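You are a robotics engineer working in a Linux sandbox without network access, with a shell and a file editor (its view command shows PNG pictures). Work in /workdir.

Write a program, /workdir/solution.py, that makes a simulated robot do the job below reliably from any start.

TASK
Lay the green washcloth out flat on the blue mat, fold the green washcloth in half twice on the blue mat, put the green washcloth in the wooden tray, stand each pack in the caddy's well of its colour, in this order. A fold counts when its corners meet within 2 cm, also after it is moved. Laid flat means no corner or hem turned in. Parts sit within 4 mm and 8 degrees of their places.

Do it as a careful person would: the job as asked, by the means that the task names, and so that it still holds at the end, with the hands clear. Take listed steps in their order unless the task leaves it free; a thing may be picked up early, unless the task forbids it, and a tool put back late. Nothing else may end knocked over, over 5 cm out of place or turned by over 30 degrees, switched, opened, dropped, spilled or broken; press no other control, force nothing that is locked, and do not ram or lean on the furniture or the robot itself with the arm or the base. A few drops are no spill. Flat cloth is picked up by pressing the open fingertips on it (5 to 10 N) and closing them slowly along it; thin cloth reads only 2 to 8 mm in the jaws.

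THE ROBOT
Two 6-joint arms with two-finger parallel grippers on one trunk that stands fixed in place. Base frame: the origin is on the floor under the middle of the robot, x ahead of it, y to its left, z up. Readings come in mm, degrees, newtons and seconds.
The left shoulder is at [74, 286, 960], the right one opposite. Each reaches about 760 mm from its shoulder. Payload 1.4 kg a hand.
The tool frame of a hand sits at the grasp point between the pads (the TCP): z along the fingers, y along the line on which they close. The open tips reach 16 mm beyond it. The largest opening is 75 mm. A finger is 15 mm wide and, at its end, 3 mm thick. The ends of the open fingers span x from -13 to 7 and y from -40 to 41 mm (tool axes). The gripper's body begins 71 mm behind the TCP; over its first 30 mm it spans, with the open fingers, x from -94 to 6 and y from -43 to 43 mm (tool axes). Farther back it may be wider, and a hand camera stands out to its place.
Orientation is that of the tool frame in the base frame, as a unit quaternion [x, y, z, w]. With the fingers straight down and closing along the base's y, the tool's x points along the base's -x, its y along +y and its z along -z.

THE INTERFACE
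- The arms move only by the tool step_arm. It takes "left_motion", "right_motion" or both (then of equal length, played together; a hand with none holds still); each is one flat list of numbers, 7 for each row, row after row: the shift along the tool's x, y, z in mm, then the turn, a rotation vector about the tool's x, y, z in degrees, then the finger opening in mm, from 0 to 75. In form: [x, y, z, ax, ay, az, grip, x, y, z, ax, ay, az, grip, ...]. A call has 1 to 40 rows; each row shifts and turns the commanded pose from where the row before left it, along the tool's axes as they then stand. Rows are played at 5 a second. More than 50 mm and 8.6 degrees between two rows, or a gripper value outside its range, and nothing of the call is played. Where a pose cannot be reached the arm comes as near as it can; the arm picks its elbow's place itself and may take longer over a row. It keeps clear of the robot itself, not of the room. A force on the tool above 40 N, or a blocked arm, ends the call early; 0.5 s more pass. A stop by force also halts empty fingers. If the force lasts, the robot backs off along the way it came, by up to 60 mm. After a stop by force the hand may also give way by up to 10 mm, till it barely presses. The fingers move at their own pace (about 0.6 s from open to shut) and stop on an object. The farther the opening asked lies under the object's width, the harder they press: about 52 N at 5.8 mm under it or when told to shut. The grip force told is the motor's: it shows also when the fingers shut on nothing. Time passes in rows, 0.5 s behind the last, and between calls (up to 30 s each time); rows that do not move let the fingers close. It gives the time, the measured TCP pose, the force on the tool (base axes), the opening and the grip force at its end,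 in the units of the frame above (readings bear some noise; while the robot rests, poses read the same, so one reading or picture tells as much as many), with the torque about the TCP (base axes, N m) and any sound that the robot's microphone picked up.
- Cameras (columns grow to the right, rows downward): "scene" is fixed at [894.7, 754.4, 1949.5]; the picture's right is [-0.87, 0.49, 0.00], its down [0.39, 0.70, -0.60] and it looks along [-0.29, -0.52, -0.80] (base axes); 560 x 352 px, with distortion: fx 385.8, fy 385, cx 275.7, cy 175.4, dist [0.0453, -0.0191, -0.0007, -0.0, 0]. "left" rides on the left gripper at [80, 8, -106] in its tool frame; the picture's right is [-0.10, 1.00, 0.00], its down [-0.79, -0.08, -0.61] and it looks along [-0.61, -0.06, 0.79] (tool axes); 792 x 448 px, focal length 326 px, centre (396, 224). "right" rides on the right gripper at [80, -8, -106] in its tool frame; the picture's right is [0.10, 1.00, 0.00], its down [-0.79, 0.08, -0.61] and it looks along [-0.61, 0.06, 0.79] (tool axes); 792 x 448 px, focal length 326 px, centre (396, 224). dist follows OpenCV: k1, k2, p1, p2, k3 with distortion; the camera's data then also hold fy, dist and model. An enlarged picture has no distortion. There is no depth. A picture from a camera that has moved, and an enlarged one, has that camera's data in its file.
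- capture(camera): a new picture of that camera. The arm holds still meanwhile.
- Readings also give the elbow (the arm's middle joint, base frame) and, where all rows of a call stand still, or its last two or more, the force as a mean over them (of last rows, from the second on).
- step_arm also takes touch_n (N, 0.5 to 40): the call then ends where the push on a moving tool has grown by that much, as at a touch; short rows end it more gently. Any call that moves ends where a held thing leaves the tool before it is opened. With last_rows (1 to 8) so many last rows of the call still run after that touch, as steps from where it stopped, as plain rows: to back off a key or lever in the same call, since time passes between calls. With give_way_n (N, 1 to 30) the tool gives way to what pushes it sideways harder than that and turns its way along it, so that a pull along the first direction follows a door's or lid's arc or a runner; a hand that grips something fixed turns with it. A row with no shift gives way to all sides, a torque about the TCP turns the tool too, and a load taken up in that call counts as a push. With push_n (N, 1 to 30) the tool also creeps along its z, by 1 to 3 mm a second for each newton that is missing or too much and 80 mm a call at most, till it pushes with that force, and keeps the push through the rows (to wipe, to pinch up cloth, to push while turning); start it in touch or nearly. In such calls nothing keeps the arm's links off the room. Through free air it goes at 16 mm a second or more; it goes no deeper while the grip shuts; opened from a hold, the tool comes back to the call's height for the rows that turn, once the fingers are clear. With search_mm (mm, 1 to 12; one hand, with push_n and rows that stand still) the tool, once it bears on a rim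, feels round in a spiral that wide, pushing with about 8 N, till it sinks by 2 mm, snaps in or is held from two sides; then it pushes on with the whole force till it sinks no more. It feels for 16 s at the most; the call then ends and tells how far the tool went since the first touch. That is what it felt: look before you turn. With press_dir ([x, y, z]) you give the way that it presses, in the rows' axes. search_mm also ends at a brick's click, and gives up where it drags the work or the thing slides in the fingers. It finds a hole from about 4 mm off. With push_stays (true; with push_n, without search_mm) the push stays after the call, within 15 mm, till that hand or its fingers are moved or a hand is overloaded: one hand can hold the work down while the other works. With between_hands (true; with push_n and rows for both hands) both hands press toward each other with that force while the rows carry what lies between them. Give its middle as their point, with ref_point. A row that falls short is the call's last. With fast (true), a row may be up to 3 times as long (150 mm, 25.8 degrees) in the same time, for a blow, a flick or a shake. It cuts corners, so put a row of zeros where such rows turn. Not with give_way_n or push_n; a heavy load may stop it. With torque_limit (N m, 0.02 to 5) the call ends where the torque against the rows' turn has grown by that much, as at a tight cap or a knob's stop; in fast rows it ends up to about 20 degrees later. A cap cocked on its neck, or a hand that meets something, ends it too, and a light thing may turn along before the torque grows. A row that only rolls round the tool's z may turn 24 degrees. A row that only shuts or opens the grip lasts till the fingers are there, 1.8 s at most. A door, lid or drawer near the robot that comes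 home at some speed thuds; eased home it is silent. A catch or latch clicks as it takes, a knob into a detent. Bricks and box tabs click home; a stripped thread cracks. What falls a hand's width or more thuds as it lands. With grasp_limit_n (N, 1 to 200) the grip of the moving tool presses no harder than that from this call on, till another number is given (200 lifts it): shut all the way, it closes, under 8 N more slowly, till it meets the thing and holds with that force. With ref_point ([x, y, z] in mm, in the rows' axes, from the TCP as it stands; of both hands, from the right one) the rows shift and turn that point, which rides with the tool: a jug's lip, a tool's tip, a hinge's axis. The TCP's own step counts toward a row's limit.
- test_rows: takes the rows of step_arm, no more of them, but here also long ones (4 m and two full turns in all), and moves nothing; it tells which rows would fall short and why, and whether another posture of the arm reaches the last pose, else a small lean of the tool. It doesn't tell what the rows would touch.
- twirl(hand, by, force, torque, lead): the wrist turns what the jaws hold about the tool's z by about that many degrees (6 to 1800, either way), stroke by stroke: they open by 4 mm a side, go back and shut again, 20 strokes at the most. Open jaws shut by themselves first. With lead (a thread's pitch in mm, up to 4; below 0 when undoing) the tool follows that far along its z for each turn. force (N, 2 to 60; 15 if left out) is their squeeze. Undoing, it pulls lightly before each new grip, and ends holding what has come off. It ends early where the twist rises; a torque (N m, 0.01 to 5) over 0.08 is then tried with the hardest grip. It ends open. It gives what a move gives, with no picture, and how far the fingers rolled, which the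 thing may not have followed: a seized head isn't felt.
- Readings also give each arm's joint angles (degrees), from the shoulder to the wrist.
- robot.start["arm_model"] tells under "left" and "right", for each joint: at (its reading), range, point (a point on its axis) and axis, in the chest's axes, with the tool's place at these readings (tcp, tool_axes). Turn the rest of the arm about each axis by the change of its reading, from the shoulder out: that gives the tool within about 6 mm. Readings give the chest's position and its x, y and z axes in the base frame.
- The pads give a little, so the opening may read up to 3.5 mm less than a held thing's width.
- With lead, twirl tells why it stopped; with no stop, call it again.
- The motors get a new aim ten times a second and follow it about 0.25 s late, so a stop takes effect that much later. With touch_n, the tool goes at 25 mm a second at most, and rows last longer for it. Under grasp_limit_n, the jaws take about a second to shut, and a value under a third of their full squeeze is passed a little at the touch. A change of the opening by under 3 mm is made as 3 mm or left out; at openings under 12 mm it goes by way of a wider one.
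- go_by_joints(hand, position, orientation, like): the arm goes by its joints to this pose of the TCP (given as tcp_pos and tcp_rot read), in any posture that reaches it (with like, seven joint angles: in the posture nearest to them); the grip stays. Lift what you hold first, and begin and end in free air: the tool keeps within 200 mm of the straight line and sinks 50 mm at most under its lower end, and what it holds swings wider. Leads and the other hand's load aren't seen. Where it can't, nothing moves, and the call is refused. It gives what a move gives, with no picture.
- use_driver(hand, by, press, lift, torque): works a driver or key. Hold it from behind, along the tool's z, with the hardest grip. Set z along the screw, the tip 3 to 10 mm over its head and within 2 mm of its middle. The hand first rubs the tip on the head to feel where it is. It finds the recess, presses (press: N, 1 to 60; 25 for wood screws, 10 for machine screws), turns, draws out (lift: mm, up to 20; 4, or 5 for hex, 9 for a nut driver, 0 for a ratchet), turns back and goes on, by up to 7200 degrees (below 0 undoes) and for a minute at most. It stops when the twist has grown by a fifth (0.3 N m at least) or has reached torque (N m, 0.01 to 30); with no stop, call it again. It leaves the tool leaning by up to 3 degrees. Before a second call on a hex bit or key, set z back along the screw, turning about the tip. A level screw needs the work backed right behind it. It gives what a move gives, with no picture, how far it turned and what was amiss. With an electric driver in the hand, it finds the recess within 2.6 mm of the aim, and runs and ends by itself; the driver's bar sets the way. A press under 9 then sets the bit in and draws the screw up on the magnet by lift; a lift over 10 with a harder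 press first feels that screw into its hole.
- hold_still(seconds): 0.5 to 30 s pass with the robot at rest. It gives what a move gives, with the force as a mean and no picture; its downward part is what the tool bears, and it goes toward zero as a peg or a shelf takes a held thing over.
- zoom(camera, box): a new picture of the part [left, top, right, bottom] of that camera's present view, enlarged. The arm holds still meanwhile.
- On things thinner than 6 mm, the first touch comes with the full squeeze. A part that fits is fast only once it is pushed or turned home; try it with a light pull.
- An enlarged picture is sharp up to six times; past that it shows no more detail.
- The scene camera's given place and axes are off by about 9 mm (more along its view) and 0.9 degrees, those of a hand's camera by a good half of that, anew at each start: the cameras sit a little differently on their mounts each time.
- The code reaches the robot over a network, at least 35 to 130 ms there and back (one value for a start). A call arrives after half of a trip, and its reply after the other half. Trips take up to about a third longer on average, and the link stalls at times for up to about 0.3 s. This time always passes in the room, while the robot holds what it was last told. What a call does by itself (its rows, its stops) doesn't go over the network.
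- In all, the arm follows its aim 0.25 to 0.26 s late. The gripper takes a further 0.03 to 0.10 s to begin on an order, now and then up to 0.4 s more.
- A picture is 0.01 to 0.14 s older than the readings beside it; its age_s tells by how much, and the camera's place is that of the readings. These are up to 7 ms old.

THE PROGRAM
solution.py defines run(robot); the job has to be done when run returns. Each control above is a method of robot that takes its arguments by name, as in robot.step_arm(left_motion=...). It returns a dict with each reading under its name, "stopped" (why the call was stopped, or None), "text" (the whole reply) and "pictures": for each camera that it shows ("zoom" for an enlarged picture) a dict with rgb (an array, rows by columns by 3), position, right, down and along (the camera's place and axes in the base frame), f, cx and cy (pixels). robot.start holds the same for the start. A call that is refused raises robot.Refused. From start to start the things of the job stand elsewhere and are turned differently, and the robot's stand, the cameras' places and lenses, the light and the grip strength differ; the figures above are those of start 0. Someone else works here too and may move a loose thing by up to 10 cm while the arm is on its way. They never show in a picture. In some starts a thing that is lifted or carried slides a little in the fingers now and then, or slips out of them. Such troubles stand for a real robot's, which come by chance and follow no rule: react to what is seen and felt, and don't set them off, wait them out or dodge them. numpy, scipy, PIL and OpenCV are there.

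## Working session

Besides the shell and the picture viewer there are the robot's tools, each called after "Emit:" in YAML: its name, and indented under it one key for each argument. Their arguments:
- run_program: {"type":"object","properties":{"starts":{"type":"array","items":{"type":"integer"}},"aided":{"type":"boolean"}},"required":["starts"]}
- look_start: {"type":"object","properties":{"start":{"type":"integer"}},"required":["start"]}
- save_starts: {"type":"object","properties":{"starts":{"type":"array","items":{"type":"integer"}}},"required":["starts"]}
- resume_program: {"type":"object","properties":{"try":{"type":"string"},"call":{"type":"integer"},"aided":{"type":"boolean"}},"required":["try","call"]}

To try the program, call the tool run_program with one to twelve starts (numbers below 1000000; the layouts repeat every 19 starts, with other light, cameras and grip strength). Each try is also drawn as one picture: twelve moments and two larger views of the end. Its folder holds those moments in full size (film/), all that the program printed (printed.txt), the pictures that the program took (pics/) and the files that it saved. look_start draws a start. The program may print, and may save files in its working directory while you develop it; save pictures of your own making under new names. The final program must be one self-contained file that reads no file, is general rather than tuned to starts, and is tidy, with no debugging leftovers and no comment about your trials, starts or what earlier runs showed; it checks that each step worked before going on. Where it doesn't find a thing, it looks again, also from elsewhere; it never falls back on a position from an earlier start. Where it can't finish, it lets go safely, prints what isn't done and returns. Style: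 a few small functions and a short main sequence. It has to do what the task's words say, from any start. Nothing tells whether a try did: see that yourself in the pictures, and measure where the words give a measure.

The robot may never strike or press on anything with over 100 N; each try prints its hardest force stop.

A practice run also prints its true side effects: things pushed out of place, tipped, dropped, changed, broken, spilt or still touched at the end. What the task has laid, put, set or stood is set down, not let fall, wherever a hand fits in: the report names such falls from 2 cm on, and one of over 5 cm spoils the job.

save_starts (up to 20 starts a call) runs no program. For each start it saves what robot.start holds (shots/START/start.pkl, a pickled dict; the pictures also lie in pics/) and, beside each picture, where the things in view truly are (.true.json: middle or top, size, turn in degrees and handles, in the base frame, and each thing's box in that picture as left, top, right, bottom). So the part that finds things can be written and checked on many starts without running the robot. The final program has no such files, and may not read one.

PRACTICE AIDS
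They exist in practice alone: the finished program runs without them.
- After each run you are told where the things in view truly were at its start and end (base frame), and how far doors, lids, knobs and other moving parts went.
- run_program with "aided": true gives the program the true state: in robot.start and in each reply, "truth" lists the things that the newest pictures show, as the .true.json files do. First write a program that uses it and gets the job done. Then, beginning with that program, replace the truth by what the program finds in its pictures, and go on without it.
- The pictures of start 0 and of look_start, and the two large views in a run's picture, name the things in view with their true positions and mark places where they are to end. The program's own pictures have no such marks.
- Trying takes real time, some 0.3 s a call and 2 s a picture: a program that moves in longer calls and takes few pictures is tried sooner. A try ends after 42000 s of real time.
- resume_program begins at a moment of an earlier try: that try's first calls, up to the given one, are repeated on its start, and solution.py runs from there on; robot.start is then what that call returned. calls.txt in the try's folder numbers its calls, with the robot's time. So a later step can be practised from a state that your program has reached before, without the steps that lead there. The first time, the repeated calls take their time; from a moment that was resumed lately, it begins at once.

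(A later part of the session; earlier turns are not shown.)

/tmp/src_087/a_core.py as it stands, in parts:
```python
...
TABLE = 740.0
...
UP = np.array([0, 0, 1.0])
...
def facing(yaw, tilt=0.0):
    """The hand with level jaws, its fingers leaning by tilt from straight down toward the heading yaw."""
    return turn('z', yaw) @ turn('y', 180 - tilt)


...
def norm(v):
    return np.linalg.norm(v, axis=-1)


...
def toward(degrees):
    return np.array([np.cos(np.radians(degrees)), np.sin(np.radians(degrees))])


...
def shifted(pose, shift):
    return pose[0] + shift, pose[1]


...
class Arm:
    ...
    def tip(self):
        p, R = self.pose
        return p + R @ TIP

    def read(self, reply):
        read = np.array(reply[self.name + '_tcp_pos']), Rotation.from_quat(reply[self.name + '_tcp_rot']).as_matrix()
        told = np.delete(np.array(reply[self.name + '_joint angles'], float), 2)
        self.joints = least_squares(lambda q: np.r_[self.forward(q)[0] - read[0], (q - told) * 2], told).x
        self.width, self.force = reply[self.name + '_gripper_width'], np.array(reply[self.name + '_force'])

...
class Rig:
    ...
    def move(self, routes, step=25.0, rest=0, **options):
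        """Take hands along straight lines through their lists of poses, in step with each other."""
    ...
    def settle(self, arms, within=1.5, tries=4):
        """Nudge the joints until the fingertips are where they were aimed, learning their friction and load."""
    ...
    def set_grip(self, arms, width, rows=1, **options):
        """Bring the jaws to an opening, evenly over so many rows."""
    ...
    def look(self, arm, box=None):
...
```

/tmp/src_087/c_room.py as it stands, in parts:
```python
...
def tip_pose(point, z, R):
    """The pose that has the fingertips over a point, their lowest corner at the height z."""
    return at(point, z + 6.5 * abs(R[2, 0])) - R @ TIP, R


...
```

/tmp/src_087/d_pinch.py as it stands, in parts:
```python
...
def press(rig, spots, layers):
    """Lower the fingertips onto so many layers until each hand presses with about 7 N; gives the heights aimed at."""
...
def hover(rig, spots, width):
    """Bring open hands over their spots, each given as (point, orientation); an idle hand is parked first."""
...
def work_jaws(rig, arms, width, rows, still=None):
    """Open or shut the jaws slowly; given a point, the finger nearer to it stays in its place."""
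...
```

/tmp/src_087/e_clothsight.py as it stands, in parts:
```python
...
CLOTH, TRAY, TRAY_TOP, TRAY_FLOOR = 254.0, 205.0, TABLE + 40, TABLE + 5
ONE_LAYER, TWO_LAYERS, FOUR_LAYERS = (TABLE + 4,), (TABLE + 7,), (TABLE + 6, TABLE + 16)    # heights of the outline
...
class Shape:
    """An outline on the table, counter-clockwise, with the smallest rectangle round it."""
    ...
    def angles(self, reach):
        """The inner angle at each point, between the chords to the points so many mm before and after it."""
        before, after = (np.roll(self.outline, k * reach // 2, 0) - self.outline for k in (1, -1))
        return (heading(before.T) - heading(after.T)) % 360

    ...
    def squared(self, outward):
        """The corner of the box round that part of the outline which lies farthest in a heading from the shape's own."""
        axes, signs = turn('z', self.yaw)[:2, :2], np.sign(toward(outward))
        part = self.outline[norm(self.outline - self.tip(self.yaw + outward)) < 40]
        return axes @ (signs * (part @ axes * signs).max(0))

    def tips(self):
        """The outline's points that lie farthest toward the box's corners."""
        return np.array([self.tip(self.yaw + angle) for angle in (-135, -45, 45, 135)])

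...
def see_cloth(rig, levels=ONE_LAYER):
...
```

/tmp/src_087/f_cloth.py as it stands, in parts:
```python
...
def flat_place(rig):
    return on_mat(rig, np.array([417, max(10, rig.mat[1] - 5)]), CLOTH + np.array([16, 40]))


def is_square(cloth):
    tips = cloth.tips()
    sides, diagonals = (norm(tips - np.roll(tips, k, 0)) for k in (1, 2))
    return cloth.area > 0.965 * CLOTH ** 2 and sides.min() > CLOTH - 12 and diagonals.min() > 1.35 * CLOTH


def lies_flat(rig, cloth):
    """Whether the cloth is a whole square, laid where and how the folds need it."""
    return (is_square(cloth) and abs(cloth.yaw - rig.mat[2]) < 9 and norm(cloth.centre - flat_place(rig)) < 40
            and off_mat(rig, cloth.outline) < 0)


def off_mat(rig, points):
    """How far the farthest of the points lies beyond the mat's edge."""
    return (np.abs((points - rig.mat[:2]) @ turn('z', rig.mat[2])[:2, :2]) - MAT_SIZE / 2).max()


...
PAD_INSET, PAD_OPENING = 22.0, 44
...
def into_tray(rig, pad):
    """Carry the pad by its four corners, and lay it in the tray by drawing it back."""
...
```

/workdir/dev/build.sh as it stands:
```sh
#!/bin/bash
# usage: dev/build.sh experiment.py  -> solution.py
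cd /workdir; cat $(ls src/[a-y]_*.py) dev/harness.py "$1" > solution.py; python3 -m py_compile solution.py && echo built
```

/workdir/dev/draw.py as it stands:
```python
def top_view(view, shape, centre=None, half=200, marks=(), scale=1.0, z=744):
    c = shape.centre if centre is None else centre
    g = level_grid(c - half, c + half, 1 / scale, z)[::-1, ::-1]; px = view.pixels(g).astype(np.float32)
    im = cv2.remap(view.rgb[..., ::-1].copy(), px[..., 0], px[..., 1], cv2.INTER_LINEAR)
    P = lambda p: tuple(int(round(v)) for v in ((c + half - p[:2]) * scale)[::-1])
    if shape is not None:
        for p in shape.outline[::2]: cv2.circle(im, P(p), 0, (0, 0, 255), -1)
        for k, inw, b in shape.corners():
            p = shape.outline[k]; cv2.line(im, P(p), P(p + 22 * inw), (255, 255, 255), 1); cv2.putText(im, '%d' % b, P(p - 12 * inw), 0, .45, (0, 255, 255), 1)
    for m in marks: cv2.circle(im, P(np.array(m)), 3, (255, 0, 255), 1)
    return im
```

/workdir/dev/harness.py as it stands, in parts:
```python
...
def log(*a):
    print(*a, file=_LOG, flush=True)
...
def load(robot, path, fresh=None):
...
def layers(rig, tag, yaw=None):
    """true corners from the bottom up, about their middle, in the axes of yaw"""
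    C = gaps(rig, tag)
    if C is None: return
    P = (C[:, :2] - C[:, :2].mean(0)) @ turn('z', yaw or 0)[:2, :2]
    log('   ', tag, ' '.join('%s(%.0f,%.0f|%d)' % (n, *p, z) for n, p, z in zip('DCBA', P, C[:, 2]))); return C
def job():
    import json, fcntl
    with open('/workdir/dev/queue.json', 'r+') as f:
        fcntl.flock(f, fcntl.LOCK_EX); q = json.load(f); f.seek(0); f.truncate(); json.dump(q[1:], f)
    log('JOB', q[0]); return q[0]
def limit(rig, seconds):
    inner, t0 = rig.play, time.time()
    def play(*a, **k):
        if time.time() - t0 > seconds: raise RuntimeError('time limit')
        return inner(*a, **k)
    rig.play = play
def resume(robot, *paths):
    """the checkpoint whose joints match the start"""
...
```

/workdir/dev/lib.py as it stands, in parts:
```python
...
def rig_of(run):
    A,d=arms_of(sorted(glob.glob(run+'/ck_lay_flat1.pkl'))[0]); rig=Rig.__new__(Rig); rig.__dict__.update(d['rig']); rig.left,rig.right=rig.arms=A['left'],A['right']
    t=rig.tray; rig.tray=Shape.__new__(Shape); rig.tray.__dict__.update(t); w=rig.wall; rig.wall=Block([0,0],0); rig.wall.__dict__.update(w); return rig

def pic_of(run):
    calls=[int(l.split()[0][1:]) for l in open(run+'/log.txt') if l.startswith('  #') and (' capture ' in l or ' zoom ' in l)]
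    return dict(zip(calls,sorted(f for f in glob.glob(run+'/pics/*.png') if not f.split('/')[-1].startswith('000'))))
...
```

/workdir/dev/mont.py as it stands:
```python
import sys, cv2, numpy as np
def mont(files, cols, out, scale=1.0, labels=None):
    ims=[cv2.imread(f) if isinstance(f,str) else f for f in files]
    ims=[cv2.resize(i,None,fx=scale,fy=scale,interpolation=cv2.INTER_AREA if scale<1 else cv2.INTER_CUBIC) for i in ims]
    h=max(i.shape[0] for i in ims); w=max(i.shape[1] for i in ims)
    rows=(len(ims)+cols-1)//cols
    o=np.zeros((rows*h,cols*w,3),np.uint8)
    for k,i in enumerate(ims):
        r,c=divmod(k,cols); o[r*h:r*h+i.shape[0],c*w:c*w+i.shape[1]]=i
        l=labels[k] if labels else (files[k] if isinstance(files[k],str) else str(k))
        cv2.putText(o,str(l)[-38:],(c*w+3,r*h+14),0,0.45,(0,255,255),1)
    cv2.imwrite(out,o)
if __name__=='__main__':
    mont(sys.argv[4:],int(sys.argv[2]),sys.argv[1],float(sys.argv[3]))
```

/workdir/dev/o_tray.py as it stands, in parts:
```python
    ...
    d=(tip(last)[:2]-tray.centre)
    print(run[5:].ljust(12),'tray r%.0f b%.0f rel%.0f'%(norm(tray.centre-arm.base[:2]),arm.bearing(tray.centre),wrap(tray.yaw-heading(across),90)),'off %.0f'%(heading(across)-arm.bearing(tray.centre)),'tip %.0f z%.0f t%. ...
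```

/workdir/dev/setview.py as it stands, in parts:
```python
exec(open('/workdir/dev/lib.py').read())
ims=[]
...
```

View /tmp/m.png

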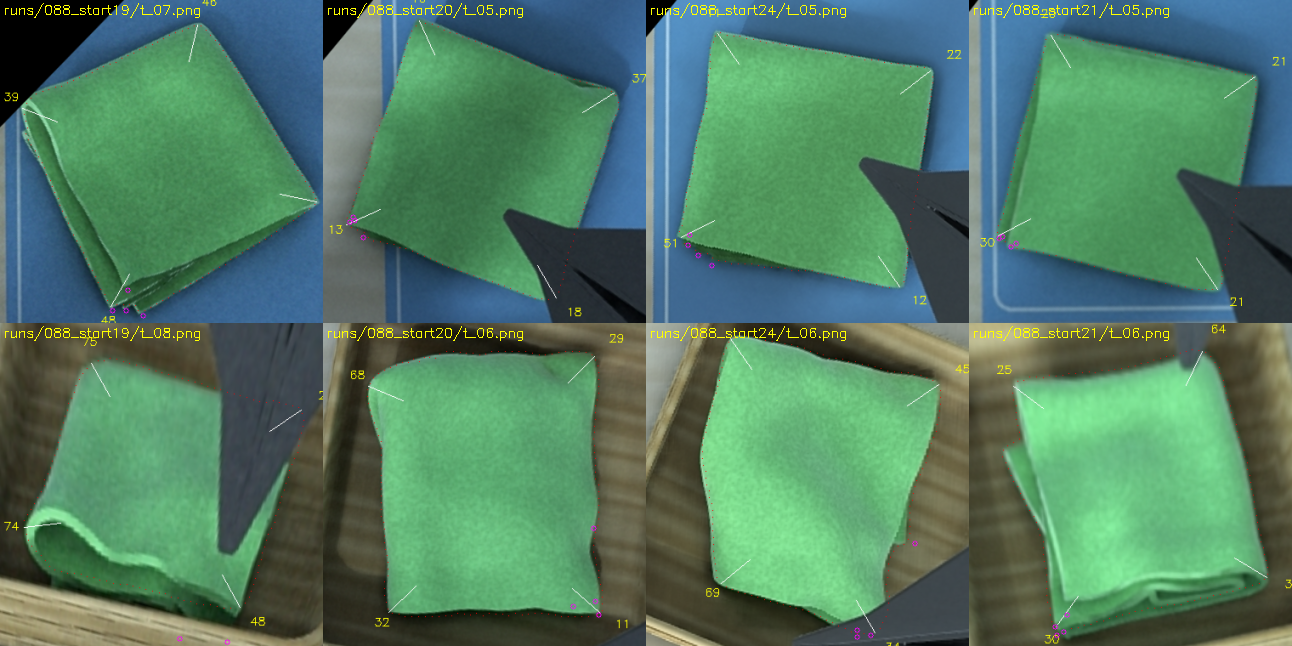

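```bash
cd /workdir && python3 - <<'EOF'
import re,glob,cv2,numpy as np
rows=[]
for s in (19,20,24,21,26):
    L=open(f'runs/088_start{s}/log.txt').read().split('\n')
    k=[i for i,l in enumerate(L) if l.startswith('take_pad')][0]
    caps=[int(re.search(r'#(\d+)',l)[1]) for l in L[:k] if 'capture' in l and 'left' in l][-2:]
    print(s,caps,[re.search(r' w([\d.]+)',l)[1] for l in L[k-8:k+6] if 'step_arm' in l])
    ims=[]
    for c in caps:
        f=glob.glob(f'runs/088_start{s}/pics/{c:03d}_left.png') or sorted(glob.glob(f'runs/088_start{s}/pics/*_left.png'),key=lambda f:abs(int(f.split('/')[-1][:3])-c))
        ims.append(cv2.imread(f[0])[170:448,250:550])
    rows.append(np.vstack(ims))
cv2.imwrite('/tmp/m.png',np.hstack(rows))
EOF
```

```text
19 [165, 174] ['74.7', '9.0', '9.0', '9.0', '9.0', '7.2', '7.2', '43.8', '43.8', '0.0']
20 [138, 147] ['74.9', '7.4', '7.4', '7.4', '7.4', '6.6', '6.6', '43.7', '43.7', '0.0']
24 [143, 152] ['74.9', '7.9', '7.9', '7.9', '7.6', '6.8', '6.8', '44.3', '44.3', '0.0']
21 [136, 145] ['75.0', '8.1', '8.0', '8.0', '8.0', '7.1', '7.1', '43.7', '43.7', '0.0']
26 [152, 160] ['74.9', '8.2', '8.2', '8.2', '8.2', '7.7', '7.4', '43.9', '43.9', '0.0']
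```

View /tmp/m.png

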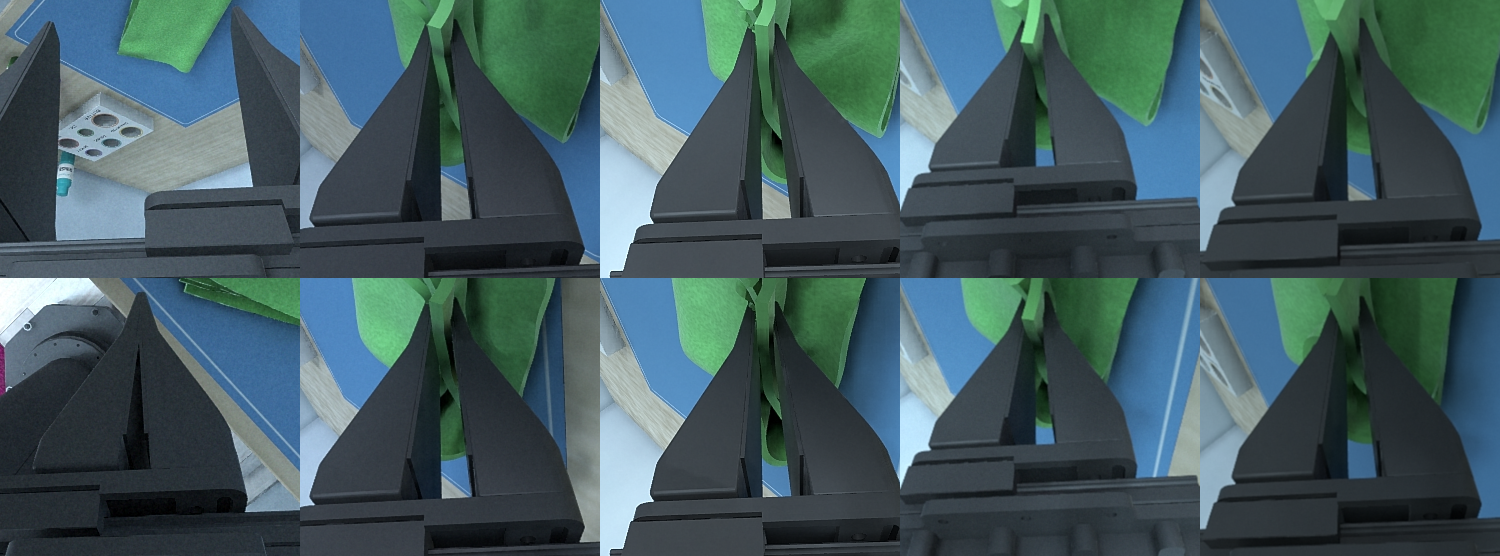

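```bash
cd /workdir && ls runs/088_start20/pics | wc -l; ls runs/088_start20/pics | sed -n '330,345p' | tr '\n' ' '; cat runs/088_start20/pics/$(ls runs/088_start20/pics | grep json | sed -n 170p) | cut -c1-500; sed -n '136,140p' runs/088_start20/calls.txt; grep -n "def run_view" -A14 dev/lib.py
```

```text
440
525_right.png 528_right.json 528_right.png 530_right.json 530_right.png 532_right.json 532_right.png 534_right.json 534_right.png 537_right.json 537_right.png 539_right.json 539_right.png 541_right.json 541_right.png 543_right.json {"position": [206.2, -203.8, 1096.4], "right": [0.8175, 0.5725, -0.0629], "down": [0.4371, -0.5456, 0.715], "along": [0.3751, -0.612, -0.6962], "f": 326.2, "cx": 396.0, "cy": 224.0, "age_s": 0.043}
136 256.6 s capture
137 260.4 s step_arm
138 260.5 s capture
139 262.1 s step_arm
140 263.5 s step_arm
15:def run_view(path,arm,width=0):
16-    """a View with the calibrated pose, from a picture saved by a run"""
17-    d=pic(path); v=View(d); R=v.axes@arm.mount[1].T; U,_,W=np.linalg.svd(R); R=U@W
18-    q=arm.inverse((v.place-R@arm.mount[0],R)); v.place,v.axes=arm.camera_pose(arm.true_pose(q,0,arm.errors)); v.arm,v.joints,v.way,v.width=arm,q,np.zeros(6),width
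19-    return v
20-exec(open('/workdir/dev/draw.py').read())
21-
22-def rig_of(run):
23-    A,d=arms_of(sorted(glob.glob(run+'/ck_lay_flat1.pkl'))[0]); rig=Rig.__new__(Rig); rig.__dict__.update(d['rig']); rig.left,rig.right=rig.arms=A['left'],A['right']
24-    t=rig.tray; rig.tray=Shape.__new__(Shape); rig.tray.__dict__.update(t); w=rig.wall; rig.wall=Block([0,0],0); rig.wall.__dict__.update(w); return rig
25-
26-def pic_of(run):
27-    calls=[int(l.split()[0][1:]) for l in open(run+'/log.txt') if l.startswith('  #') and (' capture ' in l or ' zoom ' in l)]
28-    return dict(zip(calls,sorted(f for f in glob.glob(run+'/pics/*.png') if not f.split('/')[-1].startswith('000'))))
29-def shape_of(run,n):
```

```bash
cd /workdir && python3 - <<'EOF'
exec(open('dev/lib.py').read())
import re
rows=[]
for s in (19,20,24,21,26):
    run=f'runs/088_start{s}'; P=pic_of(run)
    L=open(run+'/log.txt').read().split('\n')
    k=[i for i,l in enumerate(L) if l.startswith('take_pad')][0]
    caps=[int(re.search(r'#(\d+)',l)[1]) for l in L[:k] if 'capture' in l and 'left' in l][-2:]
    print(s,[P[c][-14:] for c in caps])
    rows.append(np.vstack([cv2.imread(P[c])[60:330,250:550] for c in caps]))
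cv2.imwrite('/tmp/m.png',np.hstack(rows))
EOF
```

```text
19 ['s/192_left.png', 's/202_left.png']
20 ['s/162_left.png', 's/172_left.png']
24 ['s/166_left.png', 's/176_left.png']
21 ['s/160_left.png', 's/170_left.png']
26 ['s/179_left.png', 's/188_left.png']
```

View /tmp/m.png

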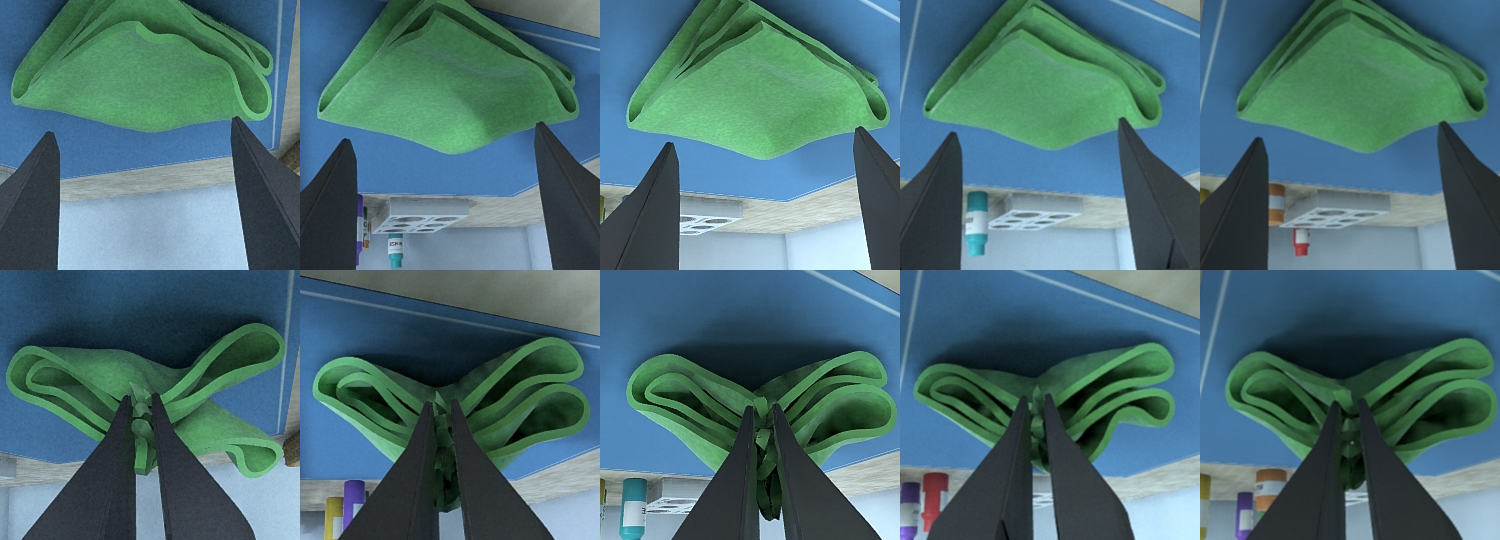

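```bash
cd /workdir && grep -H 'CHECKPOINT into_tray' runs/088_start{19,20,24,21,26}/log.txt; cat > dev/e49.py <<'EOF'
# tray step from a checkpoint, corners in the hand's frame after each call. JOB {set:{...}}
def inhand(rig,tag):
    rig.robot.capture(camera='scene'); t=rig.robot.truth['green washcloth']; C=np.array(t['own_corners'],float); C[:,:2]+=rig.off
    a=rig.left; p,R=a.pose; H=(C-p)@R
    log('HAND %-8s w%.1f z%.0f'%(tag,a.width,a.tip[2]-TABLE),' '.join('%s(%.0f,%.0f,%.0f)'%(n,*h) for n,h in zip('DCBA',H)),'sp %.0f'%max(norm(x[:2]-y[:2]) for x in C for y in C))
def run(robot):
    J=job(); rig,more=resume(robot,'088*/ck_into_tray1.pkl'); limit(rig,400); globals().update(J.get('set',{}))
    exec(J.get('code',''),globals())
    pad=Shape.__new__(Shape); pad.__dict__.update(more['args'][0])
    inner=rig.play; on=[False]
    def play(rows,**k):
        r=inner(rows,**k)
        if rig.left.tip[2]<TABLE+35: on[0]=True
        if on[0]: inhand(rig,'%d rows'%len(next(iter(rows.values()))))
        return r
    rig.play=play
    try:
        into_tray(rig,pad); layers(rig,'END',pad.yaw)
    except Exception: log(traceback.format_exc())
EOF
dev/build.sh dev/e49.py; echo '[{},{}]' > dev/queue.json
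```

```text
runs/088_start19/log.txt:CHECKPOINT into_tray1 161
runs/088_start20/log.txt:CHECKPOINT into_tray1 134
runs/088_start24/log.txt:CHECKPOINT into_tray1 138
runs/088_start21/log.txt:CHECKPOINT into_tray1 132
runs/088_start26/log.txt:CHECKPOINT into_tray1 148
built
```

Emit:
resume_program:
  try: "runs/088_start20"
  call: 134
  aided: true

```text
start 20: the program ran to its end; ended at 300 s after 34 calls; force stops 0; side effects: none; picture: runs/089_start20/film.png
truly, at the start (base frame, mm): green washcloth middle [315.0, 285.0, 755.0], its own corners [[396.0, 279.0, 746.0], [376.0, 213.0, 746.0], [237.0, 152.0, 743.0], [226.0, 402.0, 743.0]], 51% lying open; blue mat top [428.0, -50.0, 741.0], turned -90.0 degrees; towel basket top [619.0, 265.0, 745.0], turned -101.0 degrees; baby shampoo bottle middle [342.0, -408.0, 795.0], turned 54.0 degrees; hair rinse bottle middle [486.0, -530.0, 790.0], turned -167.0 degrees; curl spray can middle [360.0, -256.0, 792.0], turned 46.0 degrees; hair butter jar middle [401.0, -521.0, 767.0], turned -141.0 degrees; scalp oil bottle middle [380.0, -339.0, 775.0], turned 165.0 degrees; hair foam bottle middle [241.0, -537.0, 782.0], turned -132.0 degrees; white hair wash caddy middle [488.0, -360.0, 755.0], turned -90.0 degrees
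truly, at the end (base frame, mm): green washcloth middle [627.0, 267.0, 761.0], its own corners [[565.0, 218.0, 757.0], [564.0, 228.0, 749.0], [554.0, 213.0, 766.0], [561.0, 216.0, 762.0]], 24% lying open; blue mat top [428.0, -50.0, 741.0], turned -90.0 degrees; towel basket top [619.0, 265.0, 745.0], turned -101.0 degrees; baby shampoo bottle middle [342.0, -408.0, 795.0], turned 54.0 degrees; hair rinse bottle middle [486.0, -530.0, 790.0], turned -167.0 degrees; curl spray can middle [360.0, -256.0, 792.0], turned 46.0 degrees; hair butter jar middle [401.0, -521.0, 767.0], turned -141.0 degrees; scalp oil bottle middle [380.0, -339.0, 775.0], turned 165.0 degrees; hair foam bottle middle [241.0, -537.0, 782.0], turned -132.0 degrees; wooden tray middle [619.0, 265.0, 760.0], turned -101.0 degrees; white hair wash caddy middle [488.0, -360.0, 755.0], turned -90.0 degrees; yellow toddler t-shirt middle [447.0, 592.0, 760.0], its own corners (two of the hem, then the upper outer ends) [[402.0, 613.0, 741.0], [434.0, 609.0, 742.0], [385.0, 622.0, 743.0], [477.0, 538.0, 741.0]], the middle of its top edge [454.0, 661.0, 742.0], 28% lying open
```

Emit:
resume_program:
  try: "runs/088_start24"
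  call: 138
  aided: true

```text
start 24: the program ran to its end; ended at 304 s after 33 calls; force stops 0; side effects: none; picture: runs/090_start24/film.png
truly, at the start (base frame, mm): green washcloth middle [347.0, 355.0, 755.0], its own corners [[431.0, 358.0, 761.0], [414.0, 282.0, 744.0], [351.0, 233.0, 745.0], [243.0, 442.0, 744.0]], 46% lying open; blue mat top [428.0, 0.0, 741.0], turned -90.0 degrees; towel basket top [630.0, 315.0, 745.0], turned -112.0 degrees; baby shampoo bottle middle [328.0, -262.0, 795.0], turned 88.0 degrees; hair rinse bottle middle [387.0, -245.0, 790.0], turned 95.0 degrees; curl spray can middle [277.0, -410.0, 792.0], turned 131.0 degrees; hair butter jar middle [345.0, -460.0, 767.0], turned 32.0 degrees; scalp oil bottle middle [348.0, -337.0, 775.0], turned 148.0 degrees; hair foam bottle middle [256.0, -484.0, 782.0], turned -149.0 degrees; white hair wash caddy middle [488.0, -310.0, 755.0], turned -90.0 degrees
truly, at the end (base frame, mm): green washcloth middle [646.0, 326.0, 763.0], its own corners [[552.0, 305.0, 752.0], [667.0, 262.0, 748.0], [552.0, 288.0, 762.0], [550.0, 297.0, 758.0]], 26% lying open; blue mat top [428.0, 0.0, 741.0], turned -90.0 degrees; towel basket top [630.0, 315.0, 745.0], turned -112.0 degrees; baby shampoo bottle middle [328.0, -262.0, 795.0], turned 88.0 degrees; hair rinse bottle middle [387.0, -245.0, 790.0], turned 95.0 degrees; curl spray can middle [277.0, -410.0, 792.0], turned 131.0 degrees; hair butter jar middle [345.0, -460.0, 767.0], turned 32.0 degrees; scalp oil bottle middle [348.0, -337.0, 775.0], turned 148.0 degrees; hair foam bottle middle [256.0, -484.0, 782.0], turned -149.0 degrees; wooden tray middle [630.0, 315.0, 760.0], turned -112.0 degrees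; white hair wash caddy middle [488.0, -310.0, 755.0], turned -90.0 degrees; yellow toddler t-shirt middle [447.0, 642.0, 760.0], its own corners (two of the hem, then the upper outer ends) [[402.0, 663.0, 741.0], [434.0, 659.0, 742.0], [385.0, 672.0, 743.0], [477.0, 588.0, 741.0]], the middle of its top edge [454.0, 711.0, 742.0], 28% lying open
```

```bash
cd /workdir && grep -hE '^HAND|^    END|Error' runs/089*/log.txt runs/090*/log.txt
```

```text
HAND 5 rows   w74.9 z29 D(20,8,24) C(25,-5,31) B(13,6,13) A(19,6,16) sp 13
HAND 4 rows   w74.9 z31 D(25,4,22) C(30,-10,30) B(18,1,12) A(24,2,15) sp 13
HAND 4 rows   w74.9 z9 D(13,5,4) C(17,-9,12) B(5,3,-7) A(11,3,-3) sp 13
HAND 1 rows   w74.9 z7 D(11,5,3) C(15,-8,10) B(4,3,-8) A(9,3,-5) sp 13
HAND 1 rows   w74.9 z6 D(11,5,2) C(15,-8,10) B(3,3,-8) A(9,3,-5) sp 13
HAND 13 rows  w6.6 z6 D(6,2,0) C(13,-2,10) B(-6,-4,-23) A(2,0,-11) sp 5
HAND 3 rows   w6.6 z19 D(6,2,1) C(14,-1,10) B(-7,-2,-23) A(3,1,-10) sp 5
HAND 4 rows   w6.6 z56 D(5,2,1) C(12,-1,10) B(-8,-3,-22) A(2,1,-11) sp 5
HAND 10 rows  w6.6 z182 D(4,3,-1) C(12,0,8) B(-8,-2,-24) A(1,2,-12) sp 5
HAND 22 rows  w4.7 z194 D(6,1,-1) C(10,0,8) B(-11,-2,-22) A(2,-0,-10) sp 11
HAND 18 rows  w4.3 z15 D(5,2,0) C(9,1,11) B(-12,-2,-21) A(2,1,-9) sp 5
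HAND 11 rows  w44.1 z12 D(-0,-2,-0) C(4,3,15) B(-3,-4,-20) A(-2,-4,-8) sp 15
HAND 9 rows   w44.1 z105 D(36,-1,87) C(40,4,102) B(34,-2,66) A(34,-2,77) sp 16
HAND 17 rows  w0.0 z81 D(42,-4,65) C(42,5,74) B(47,-1,51) A(43,-3,58) sp 18
    END D(4,1|757) C(-0,10|749) B(-5,-8|766) A(1,-3|762)
HAND 5 rows   w74.9 z29 D(23,-8,25) C(23,-18,31) B(12,4,13) A(20,0,18) sp 22
HAND 4 rows   w74.9 z31 D(28,-8,24) C(28,-17,30) B(16,5,12) A(24,0,17) sp 22
HAND 4 rows   w74.9 z9 D(16,-6,5) C(16,-16,11) B(4,7,-6) A(12,2,-2) sp 22
HAND 1 rows   w74.9 z7 D(14,-6,4) C(15,-16,10) B(3,6,-8) A(11,2,-4) sp 22
HAND 13 rows  w8.6 z6 D(7,-3,-7) C(14,-2,9) B(-11,2,-26) A(2,1,-12) sp 7
HAND 2 rows   w8.3 z18 D(7,-2,-7) C(14,-1,12) B(-12,2,-25) A(2,1,-11) sp 7
HAND 4 rows   w8.3 z54 D(5,-3,-7) C(13,-2,12) B(-12,1,-25) A(-0,1,-12) sp 6
HAND 10 rows  w8.3 z183 D(5,-1,-11) C(12,1,6) B(-13,2,-29) A(-0,1,-15) sp 6
HAND 23 rows  w7.2 z193 D(5,-1,-11) C(145,-47,120) B(-16,2,-29) A(-0,2,-17) sp 49
HAND 18 rows  w7.2 z12 D(4,-1,-7) C(-60,-64,60) B(-15,2,-26) A(-0,2,-14) sp 112
HAND 11 rows  w43.6 z10 D(10,5,2) C(-63,-66,59) B(0,-2,-19) A(6,4,-7) sp 117
HAND 9 rows   w43.6 z106 D(50,17,93) C(-24,-64,147) B(46,-0,75) A(49,9,84) sp 122
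HAND 17 rows  w0.0 z79 D(51,18,63) C(-24,-64,116) B(50,2,51) A(52,11,55) sp 123
    END D(-31,12|752) C(90,-11|748) B(-28,-5|762) A(-31,4|758)
```

```bash
cd /workdir; cat > dev/e50.py <<'EOF'
# depth of the layers in the jaws. JOB {tests:[[tilt,inset,extra press mm]]}
exec(open('/workdir/dev/e49.py').read().split('def run(robot)')[0])
def run(robot):
    J=job(); rig,more=resume(robot,'088*/ck_into_tray1.pkl'); limit(rig,1100); arm=rig.left
    pad=Shape.__new__(Shape); pad.__dict__.update(more['args'][0])
    try:
        for tilt,inset,deeper in J['tests']:
            inward, corner = toward(pad.yaw - 45), pad.squared(135)
            corner = corner + inward * ((pad.tip(pad.yaw + 135) - corner) @ inward); point = corner + inset * inward
            R=facing(pad.yaw-45,tilt); spots={arm:(point,R)}
            hover(rig,spots,75); rig.move({arm:[tip_pose(point,TABLE+28,R)]},20,rest=2); rig.settle(spots,2.0,1)
            h=press(rig,spots,4)[arm]
            if deeper: rig.move({arm:[tip_pose(point,h-deeper,R)]},7)
            log('TEST',tilt,inset,deeper,'F',arm.force[2]); inhand(rig,'open')
            if not work_jaws(rig,spots,0,12): rig.set_grip(spots,0,rows=2)
            rig.move({arm:[tip_pose(arm.tip,TABLE+14,R),tip_pose(point,TABLE+60,R)]},10,rest=1); inhand(rig,'lifted')
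            cv2.imwrite('l_%d_%d_%d.png'%(tilt,inset,deeper),rig.look(arm).rgb[60:330,250:550,::-1])
            last=tip_pose(point,TABLE+3,R); rig.move({arm:[last]},10,rest=1); arm.grip=arm.width; rig.set_grip([arm],PAD_OPENING,rows=10)
            above=shifted(last,UP*70); rig.move({arm:[shifted(last,UP*12-15*R[:,2]),shifted(above,-30*R[:,2])]},12); arm.grip=0.0
            rig.move({arm:[above,tip_pose(point,TABLE+11,R),above]},10); layers(rig,'END',pad.yaw)
            pad=see_cloth(rig,FOUR_LAYERS)
    except Exception: log(traceback.format_exc())
EOF
dev/build.sh dev/e50.py; echo '[{"tests":[[15,22,0],[0,22,0],[33,22,6],[33,17,0],[33,28,0],[15,17,0],[22,22,6],[33,22,0]]}]' > dev/queue.json
```

```text
built
```

Emit:
resume_program:
  try: "runs/088_start24"
  call: 138
  aided: true

```text
start 24: the program ran to its end; ended at 567 s after 174 calls; force stops 0; side effects: none; picture: runs/091_start24/film.png
truly, at the start (base frame, mm): green washcloth middle [347.0, 355.0, 755.0], its own corners [[431.0, 358.0, 761.0], [414.0, 282.0, 744.0], [351.0, 233.0, 745.0], [243.0, 442.0, 744.0]], 46% lying open; blue mat top [428.0, 0.0, 741.0], turned -90.0 degrees; towel basket top [630.0, 315.0, 745.0], turned -112.0 degrees; baby shampoo bottle middle [328.0, -262.0, 795.0], turned 88.0 degrees; hair rinse bottle middle [387.0, -245.0, 790.0], turned 95.0 degrees; curl spray can middle [277.0, -410.0, 792.0], turned 131.0 degrees; hair butter jar middle [345.0, -460.0, 767.0], turned 32.0 degrees; scalp oil bottle middle [348.0, -337.0, 775.0], turned 148.0 degrees; hair foam bottle middle [256.0, -484.0, 782.0], turned -149.0 degrees; white hair wash caddy middle [488.0, -310.0, 755.0], turned -90.0 degrees
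truly, at the end (base frame, mm): green washcloth middle [334.0, 175.0, 756.0], its own corners [[292.0, 204.0, 749.0], [305.0, 257.0, 746.0], [288.0, 246.0, 750.0], [297.0, 241.0, 747.0]], 27% lying open; blue mat top [428.0, 0.0, 741.0], turned -90.0 degrees; towel basket top [630.0, 315.0, 745.0], turned -112.0 degrees; baby shampoo bottle middle [328.0, -262.0, 795.0], turned 88.0 degrees; hair rinse bottle middle [387.0, -245.0, 790.0], turned 95.0 degrees; curl spray can middle [277.0, -410.0, 792.0], turned 131.0 degrees; hair butter jar middle [345.0, -460.0, 767.0], turned 32.0 degrees; scalp oil bottle middle [348.0, -337.0, 775.0], turned 148.0 degrees; white hair wash caddy middle [488.0, -310.0, 755.0], turned -90.0 degrees; wooden tray middle [630.0, 315.0, 760.0], turned -112.0 degrees
```

```bash
cd /workdir && grep -hE '^HAND|^    END|Error|^TEST' runs/091*/log.txt; python3 dev/mont.py /tmp/m.png 4 1 $(ls -tr runs/091*/l_*.png)
```

```text
TEST 15 22 0 F 6.3
HAND open     w74.9 z3 D(18,-8,5) C(16,-17,11) B(12,4,-7) A(18,-0,-1) sp 21
HAND lifted   w10.1 z61 D(13,-3,-5) C(13,-1,5) B(5,2,-18) A(11,0,-10) sp 6
    END D(-1,-1|749) C(-7,-10|744) B(5,4|761) A(3,6|753)
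TEST 0 22 0 F 5.9
HAND open     w74.9 z1 D(20,-3,10) C(16,-14,13) B(21,4,-3) A(23,4,7) sp 19
HAND lifted   w11.5 z60 D(18,-2,-8) C(16,-5,13) B(17,4,-25) A(18,4,-13) sp 9
    END D(-3,-8|750) C(7,8|744) B(-3,-2|762) A(-0,1|753)
TEST 33 22 6 F 15.8
HAND open     w74.5 z6 D(8,-5,6) C(15,13,9) B(6,-1,-7) A(10,4,1) sp 19
HAND lifted   w8.6 z64 D(3,-3,-5) C(8,0,9) B(-3,3,-20) A(2,2,-10) sp 7
    END D(-4,-15|756) C(7,16|745) B(-2,1|766) A(-1,-1|758)
TEST 33 17 0 F 8.3
HAND open     w74.9 z6 D(-4,-17,7) C(13,13,9) B(-2,-5,-6) A(1,-5,2) sp 33
HAND lifted   w6.8 z65 D(-9,-3,0) C(9,-0,9) B(-10,1,-16) A(-6,0,-7) sp 10
    END D(-1,-21|751) C(3,22|743) B(-2,0|758) A(-0,-1|752)
TEST 33 28 0 F 7.1
HAND open     w74.9 z7 D(-2,-28,12) C(26,5,3) B(7,-14,-3) A(9,-14,4) sp 43
HAND lifted   w8.6 z65 D(-6,-2,10) C(13,-3,-8) B(-2,2,-22) A(2,1,-5) sp 26
    END D(1,-20|750) C(-1,15|743) B(-1,4|755) A(0,0|750)
TEST 15 17 0 F 7.7
HAND open     w74.9 z3 D(-11,-19,12) C(17,3,12) B(5,-4,3) A(3,-6,8) sp 35
HAND lifted   w8.6 z65 D(-13,-0,10) C(11,2,6) B(3,2,-14) A(2,-0,-1) sp 25
    END D(15,-12|749) C(-3,8|743) B(-6,5|757) A(-5,-1|753)
TEST 22 22 6 F 15.5
HAND open     w74.5 z4 D(-13,0,16) C(14,-1,10) B(9,-5,-2) A(6,-7,4) sp 27
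HAND lifted   w8.6 z62 D(-13,-0,11) C(7,-2,5) B(6,-3,-24) A(3,-3,-4) sp 30
    END D(8,-31|750) C(1,30|745) B(-8,1|764) A(-2,0|753)
TEST 33 22 0 F 6.8
HAND open     w74.9 z6 D(-22,-30,26) C(19,12,5) B(-1,-16,-4) A(1,-13,8) sp 62
HAND lifted   w6.1 z64 D(-13,-17,24) C(11,-0,8) B(-5,-1,-13) A(-2,-0,6) sp 33
    END D(9,-32|749) C(1,22|746) B(-10,6|750) A(-0,4|747)
```

View /tmp/m.png

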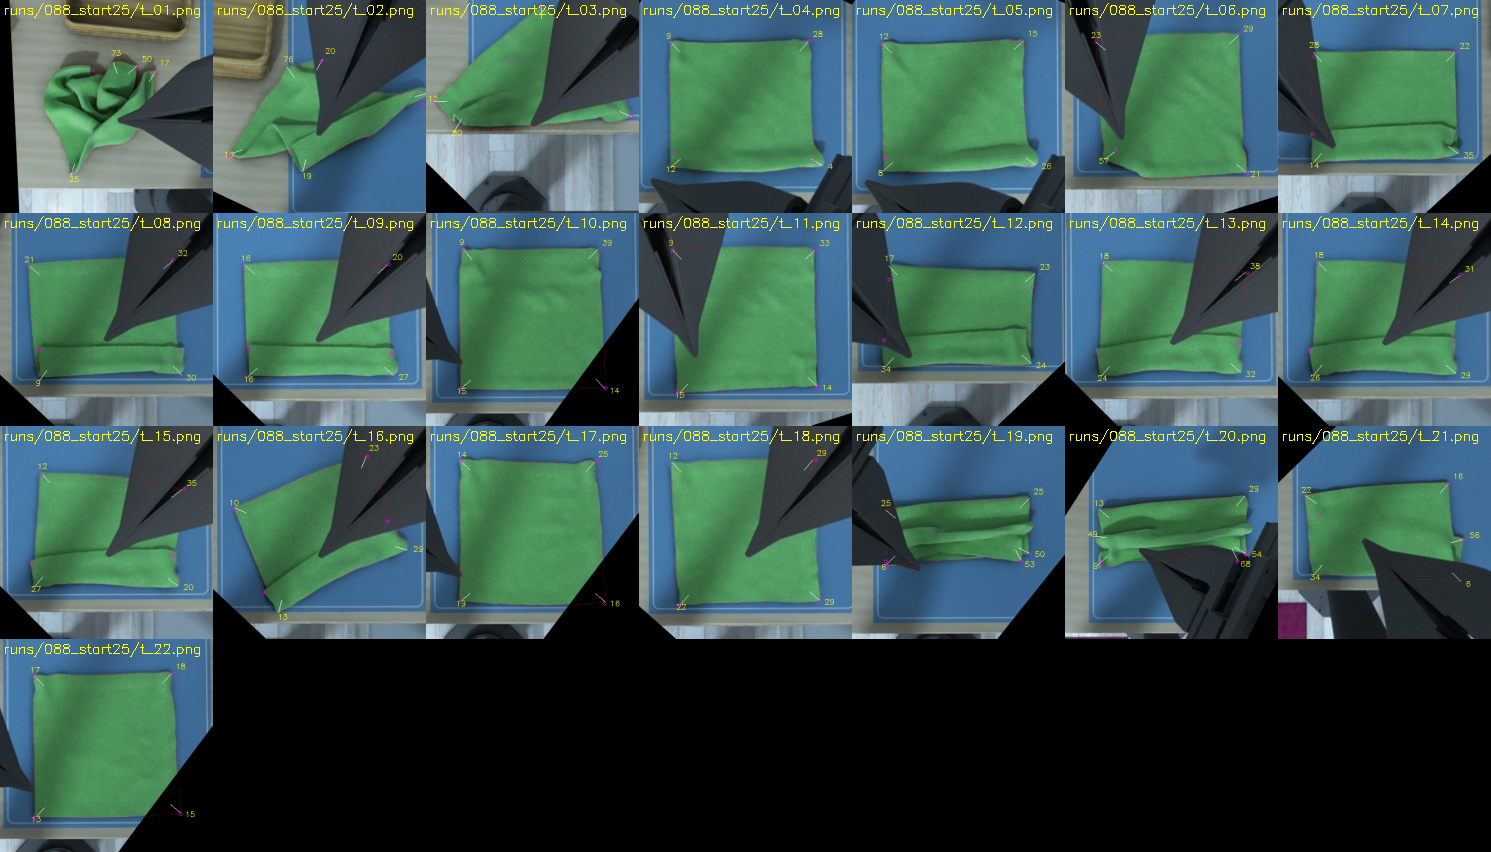

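```bash
cd /workdir; python3 dev/mont.py /tmp/m.png 7 0.56 runs/088_start25/t_*.png; grep ^SEE runs/088_start25/log.txt | sed -n '6p;10,11p;17,19p' | cut -c1-200
```

```text
SEE 6 S([438.4, 14.9] [258.8, 256.5] yaw 3.7 a 0.97 u 0) views 3 lack 38.5 fill 0.940 [[556, 150], [570, -108], [319, -119], [363, 114]] [744.0, 744.0, 748.0, 746.0] 0.96 spread 359
SEE 10 S([461.9, 11.6] [253.2, 259.2] yaw 0.5 a 0.98 u 0) views 3 lack 12.4 fill 0.964 [[587, 134], [588, -110], [340, -119], [338, 139]] [751.0, 744.0, 749.0, 744.0] 0.98 spread 354
SEE 11 S([455.8, 9.6] [258.0, 258.8] yaw 1.9 a 0.99 u 0) views 3 lack 9.3 fill 0.957 [[579, 140], [582, -116], [335, -119], [327, 130]] [750.0, 744.0, 750.0, 744.0] 0.99 spread 356
SEE 17 S([457.1, 8.2] [259.2, 259.6] yaw -0.4 a 0.98 u 0) views 3 lack 20.3 fill 0.942 [[335, 137], [332, -120], [586, -108], [585, 136]] [749.0, 750.0, 744.0, 748.0] 0.98 spread 360
SEE 18 S([458.9, 16.4] [259.2, 256.9] yaw 2.3 a 0.99 u 0) views 2 lack 9.4 fill 0.958 [[328, 134], [334, -113], [589, -109], [580, 150]] [750.0, 750.0, 744.0, 749.0] 0.98 spread 360
SEE 19 S([475.1, 37.4] [113.8, 268.1] yaw 2.9 a 0.42 u 0) views 4 lack 16.4 fill 0.878 [[416, 164], [425, -76], [438, -91], [425, 167]] [764.0, 751.0, 747.0, 744.0] 0.41 spread 258
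```

View /tmp/m.png

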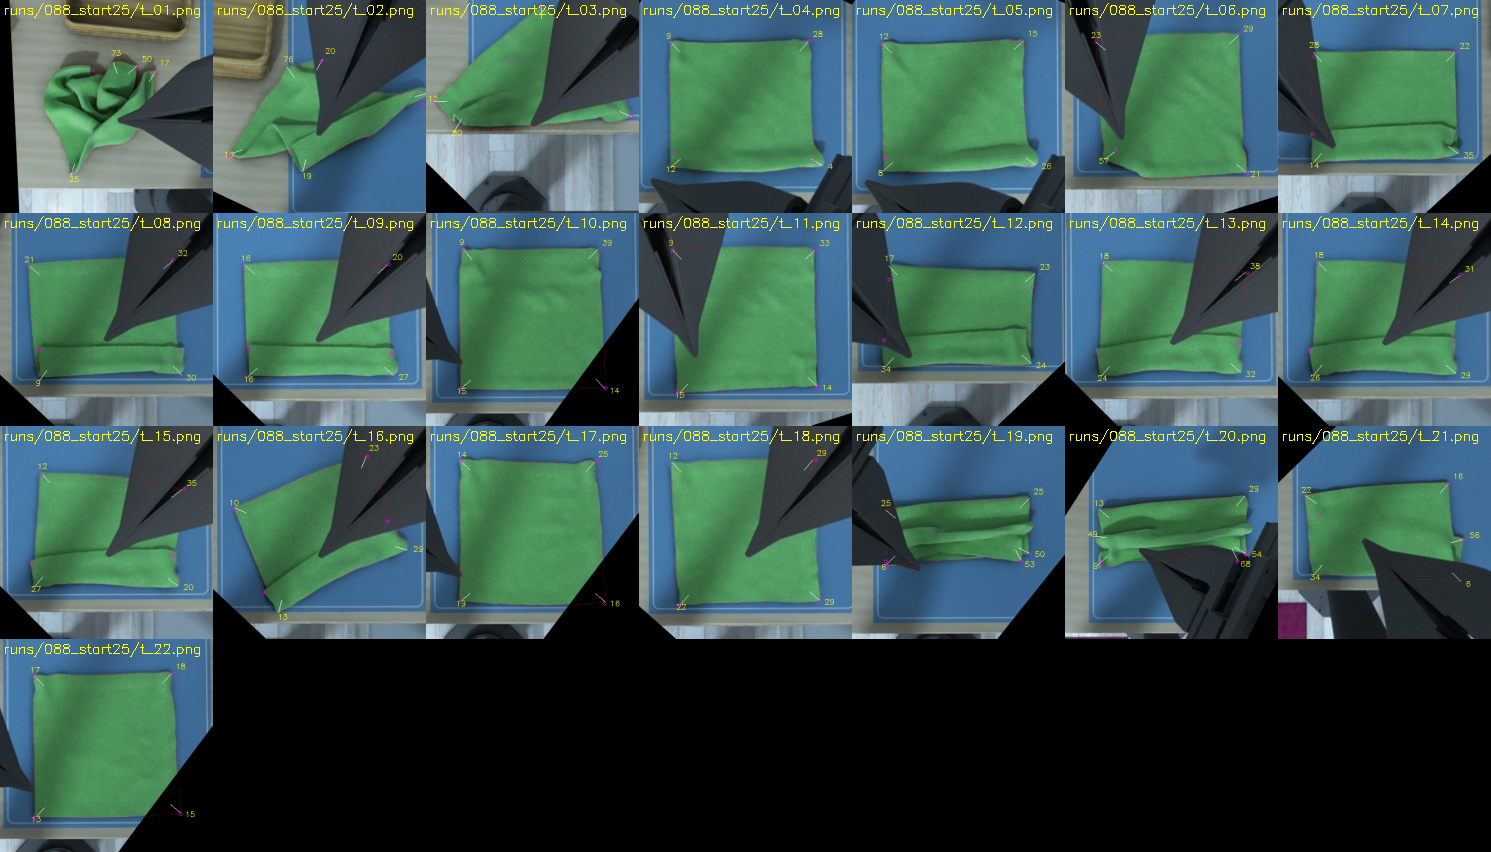

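```bash
cd /workdir && cat > dev/flatstat.py <<'EOF'
exec(open('/workdir/dev/lib.py').read())
import re
for run in sorted(r for p in sys.argv[1:] for r in glob.glob('runs/'+p)):
    try: rig=rig_of(run)
    except Exception: continue
    for f in sorted(glob.glob(run+'/sh_*.pkl')):
        d,C=pickle.load(open(f,'rb')); s=Shape.__new__(Shape); s.__dict__.update(d)
        if s.area<.94*CLOTH**2: continue
        t=s.tips(); sides,dg=(norm(t-np.roll(t,k,0)) for k in (1,2)); C=np.array(C)
        true=max(norm(C-c).min() for c in t) if len(C) else -1
        ok=lies_flat(rig,s)
        if ok and len(sys.argv)>1 and os.environ.get('BAD'): continue
        print(run[5:].replace('_start','/'),f[-6:-4],'OK ' if ok else 'sq ' if is_square(s) else '-- ','a%.3f side %.0f diag %.0f'%(s.area/CLOTH**2,sides.min(),dg.min()),'ang %.0f'%max(s.angles(14)[[norm(s.outline-p).argmin() for p in t]]),'d',(s.centre-flat_place(rig)).round().astype(int),'off %.0f'%off_mat(rig,s.outline),'true tip gap %.0f'%true)
EOF
python3 dev/flatstat.py '088*'; BAD=1 python3 dev/flatstat.py '076*' '082*' '083*' '064*'
```

```text
088/19 03 --  a0.980 side 222 diag 333 ang 122 d [  3 -10] off -20 true tip gap 39
088/19 04 OK  a0.984 side 246 diag 349 ang 118 d [ 1 11] off -13 true tip gap 8
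088/20 03 OK  a0.982 side 245 diag 350 ang 102 d [-1  3] off -25 true tip gap 3
088/21 03 OK  a0.992 side 243 diag 351 ang 106 d [ 0 -3] off -16 true tip gap 6
088/22 03 OK  a0.988 side 246 diag 351 ang 108 d [-4  5] off -8 true tip gap 7
088/22 04 OK  a0.989 side 248 diag 351 ang 107 d [-2  7] off -16 true tip gap 5
088/23 03 OK  a0.977 side 247 diag 352 ang 112 d [-4 -2] off -52 true tip gap 5
088/24 03 OK  a0.998 side 245 diag 355 ang 102 d [-1 -3] off -51 true tip gap 4
088/25 06 --  a0.967 side 212 diag 326 ang 120 d [-23   5] off 6 true tip gap 28
088/25 10 --  a0.981 side 239 diag 347 ang 117 d [0 1] off -21 true tip gap 6
088/25 11 --  a0.991 side 241 diag 350 ang 115 d [-6 -1] off -9 true tip gap 4
088/25 17 --  a0.982 side 238 diag 345 ang 109 d [-4 -2] off -13 true tip gap 7
088/25 18 OK  a0.989 side 248 diag 349 ang 113 d [-3  6] off -15 true tip gap 6
088/25 22 OK  a0.990 side 243 diag 351 ang 103 d [ 0 -4] off -18 true tip gap 7
088/26 03 OK  a1.007 side 244 diag 352 ang 118 d [ 4 -9] off -20 true tip gap 9
064/0 03 --  a0.986 side 224 diag 333 ang 130 d [  2 -14] off -19 true tip gap 35
064/9 03 --  a0.995 side 225 diag 332 ang 126 d [ 1 -9] off -17 true tip gap 38
064/9 04 --  a0.994 side 238 diag 336 ang 134 d [ 4 -7] off -21 true tip gap 22
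076/4 03 --  a0.979 side 242 diag 349 ang 108 d [-1  0] off -52 true tip gap 4
083/0 03 --  a0.983 side 222 diag 334 ang 130 d [  1 -13] off -19 true tip gap 36
083/10 03 --  a0.968 side 242 diag 348 ang 106 d [5 6] off -22 true tip gap 5
083/10 04 --  a0.976 side 229 diag 335 ang 104 d [-5  0] off -15 true tip gap 22
083/10 05 sq  a0.985 side 244 diag 353 ang 109 d [-17  14] off 9 true tip gap 5
083/3 06 sq  a1.007 side 245 diag 353 ang 112 d [-43  78] off 43 true tip gap 4
083/3 13 --  a0.955 side 236 diag 345 ang 102 d [-25  30] off 13 true tip gap 9
083/3 14 --  a0.970 side 240 diag 350 ang 103 d [0 8] off -14 true tip gap 5
```

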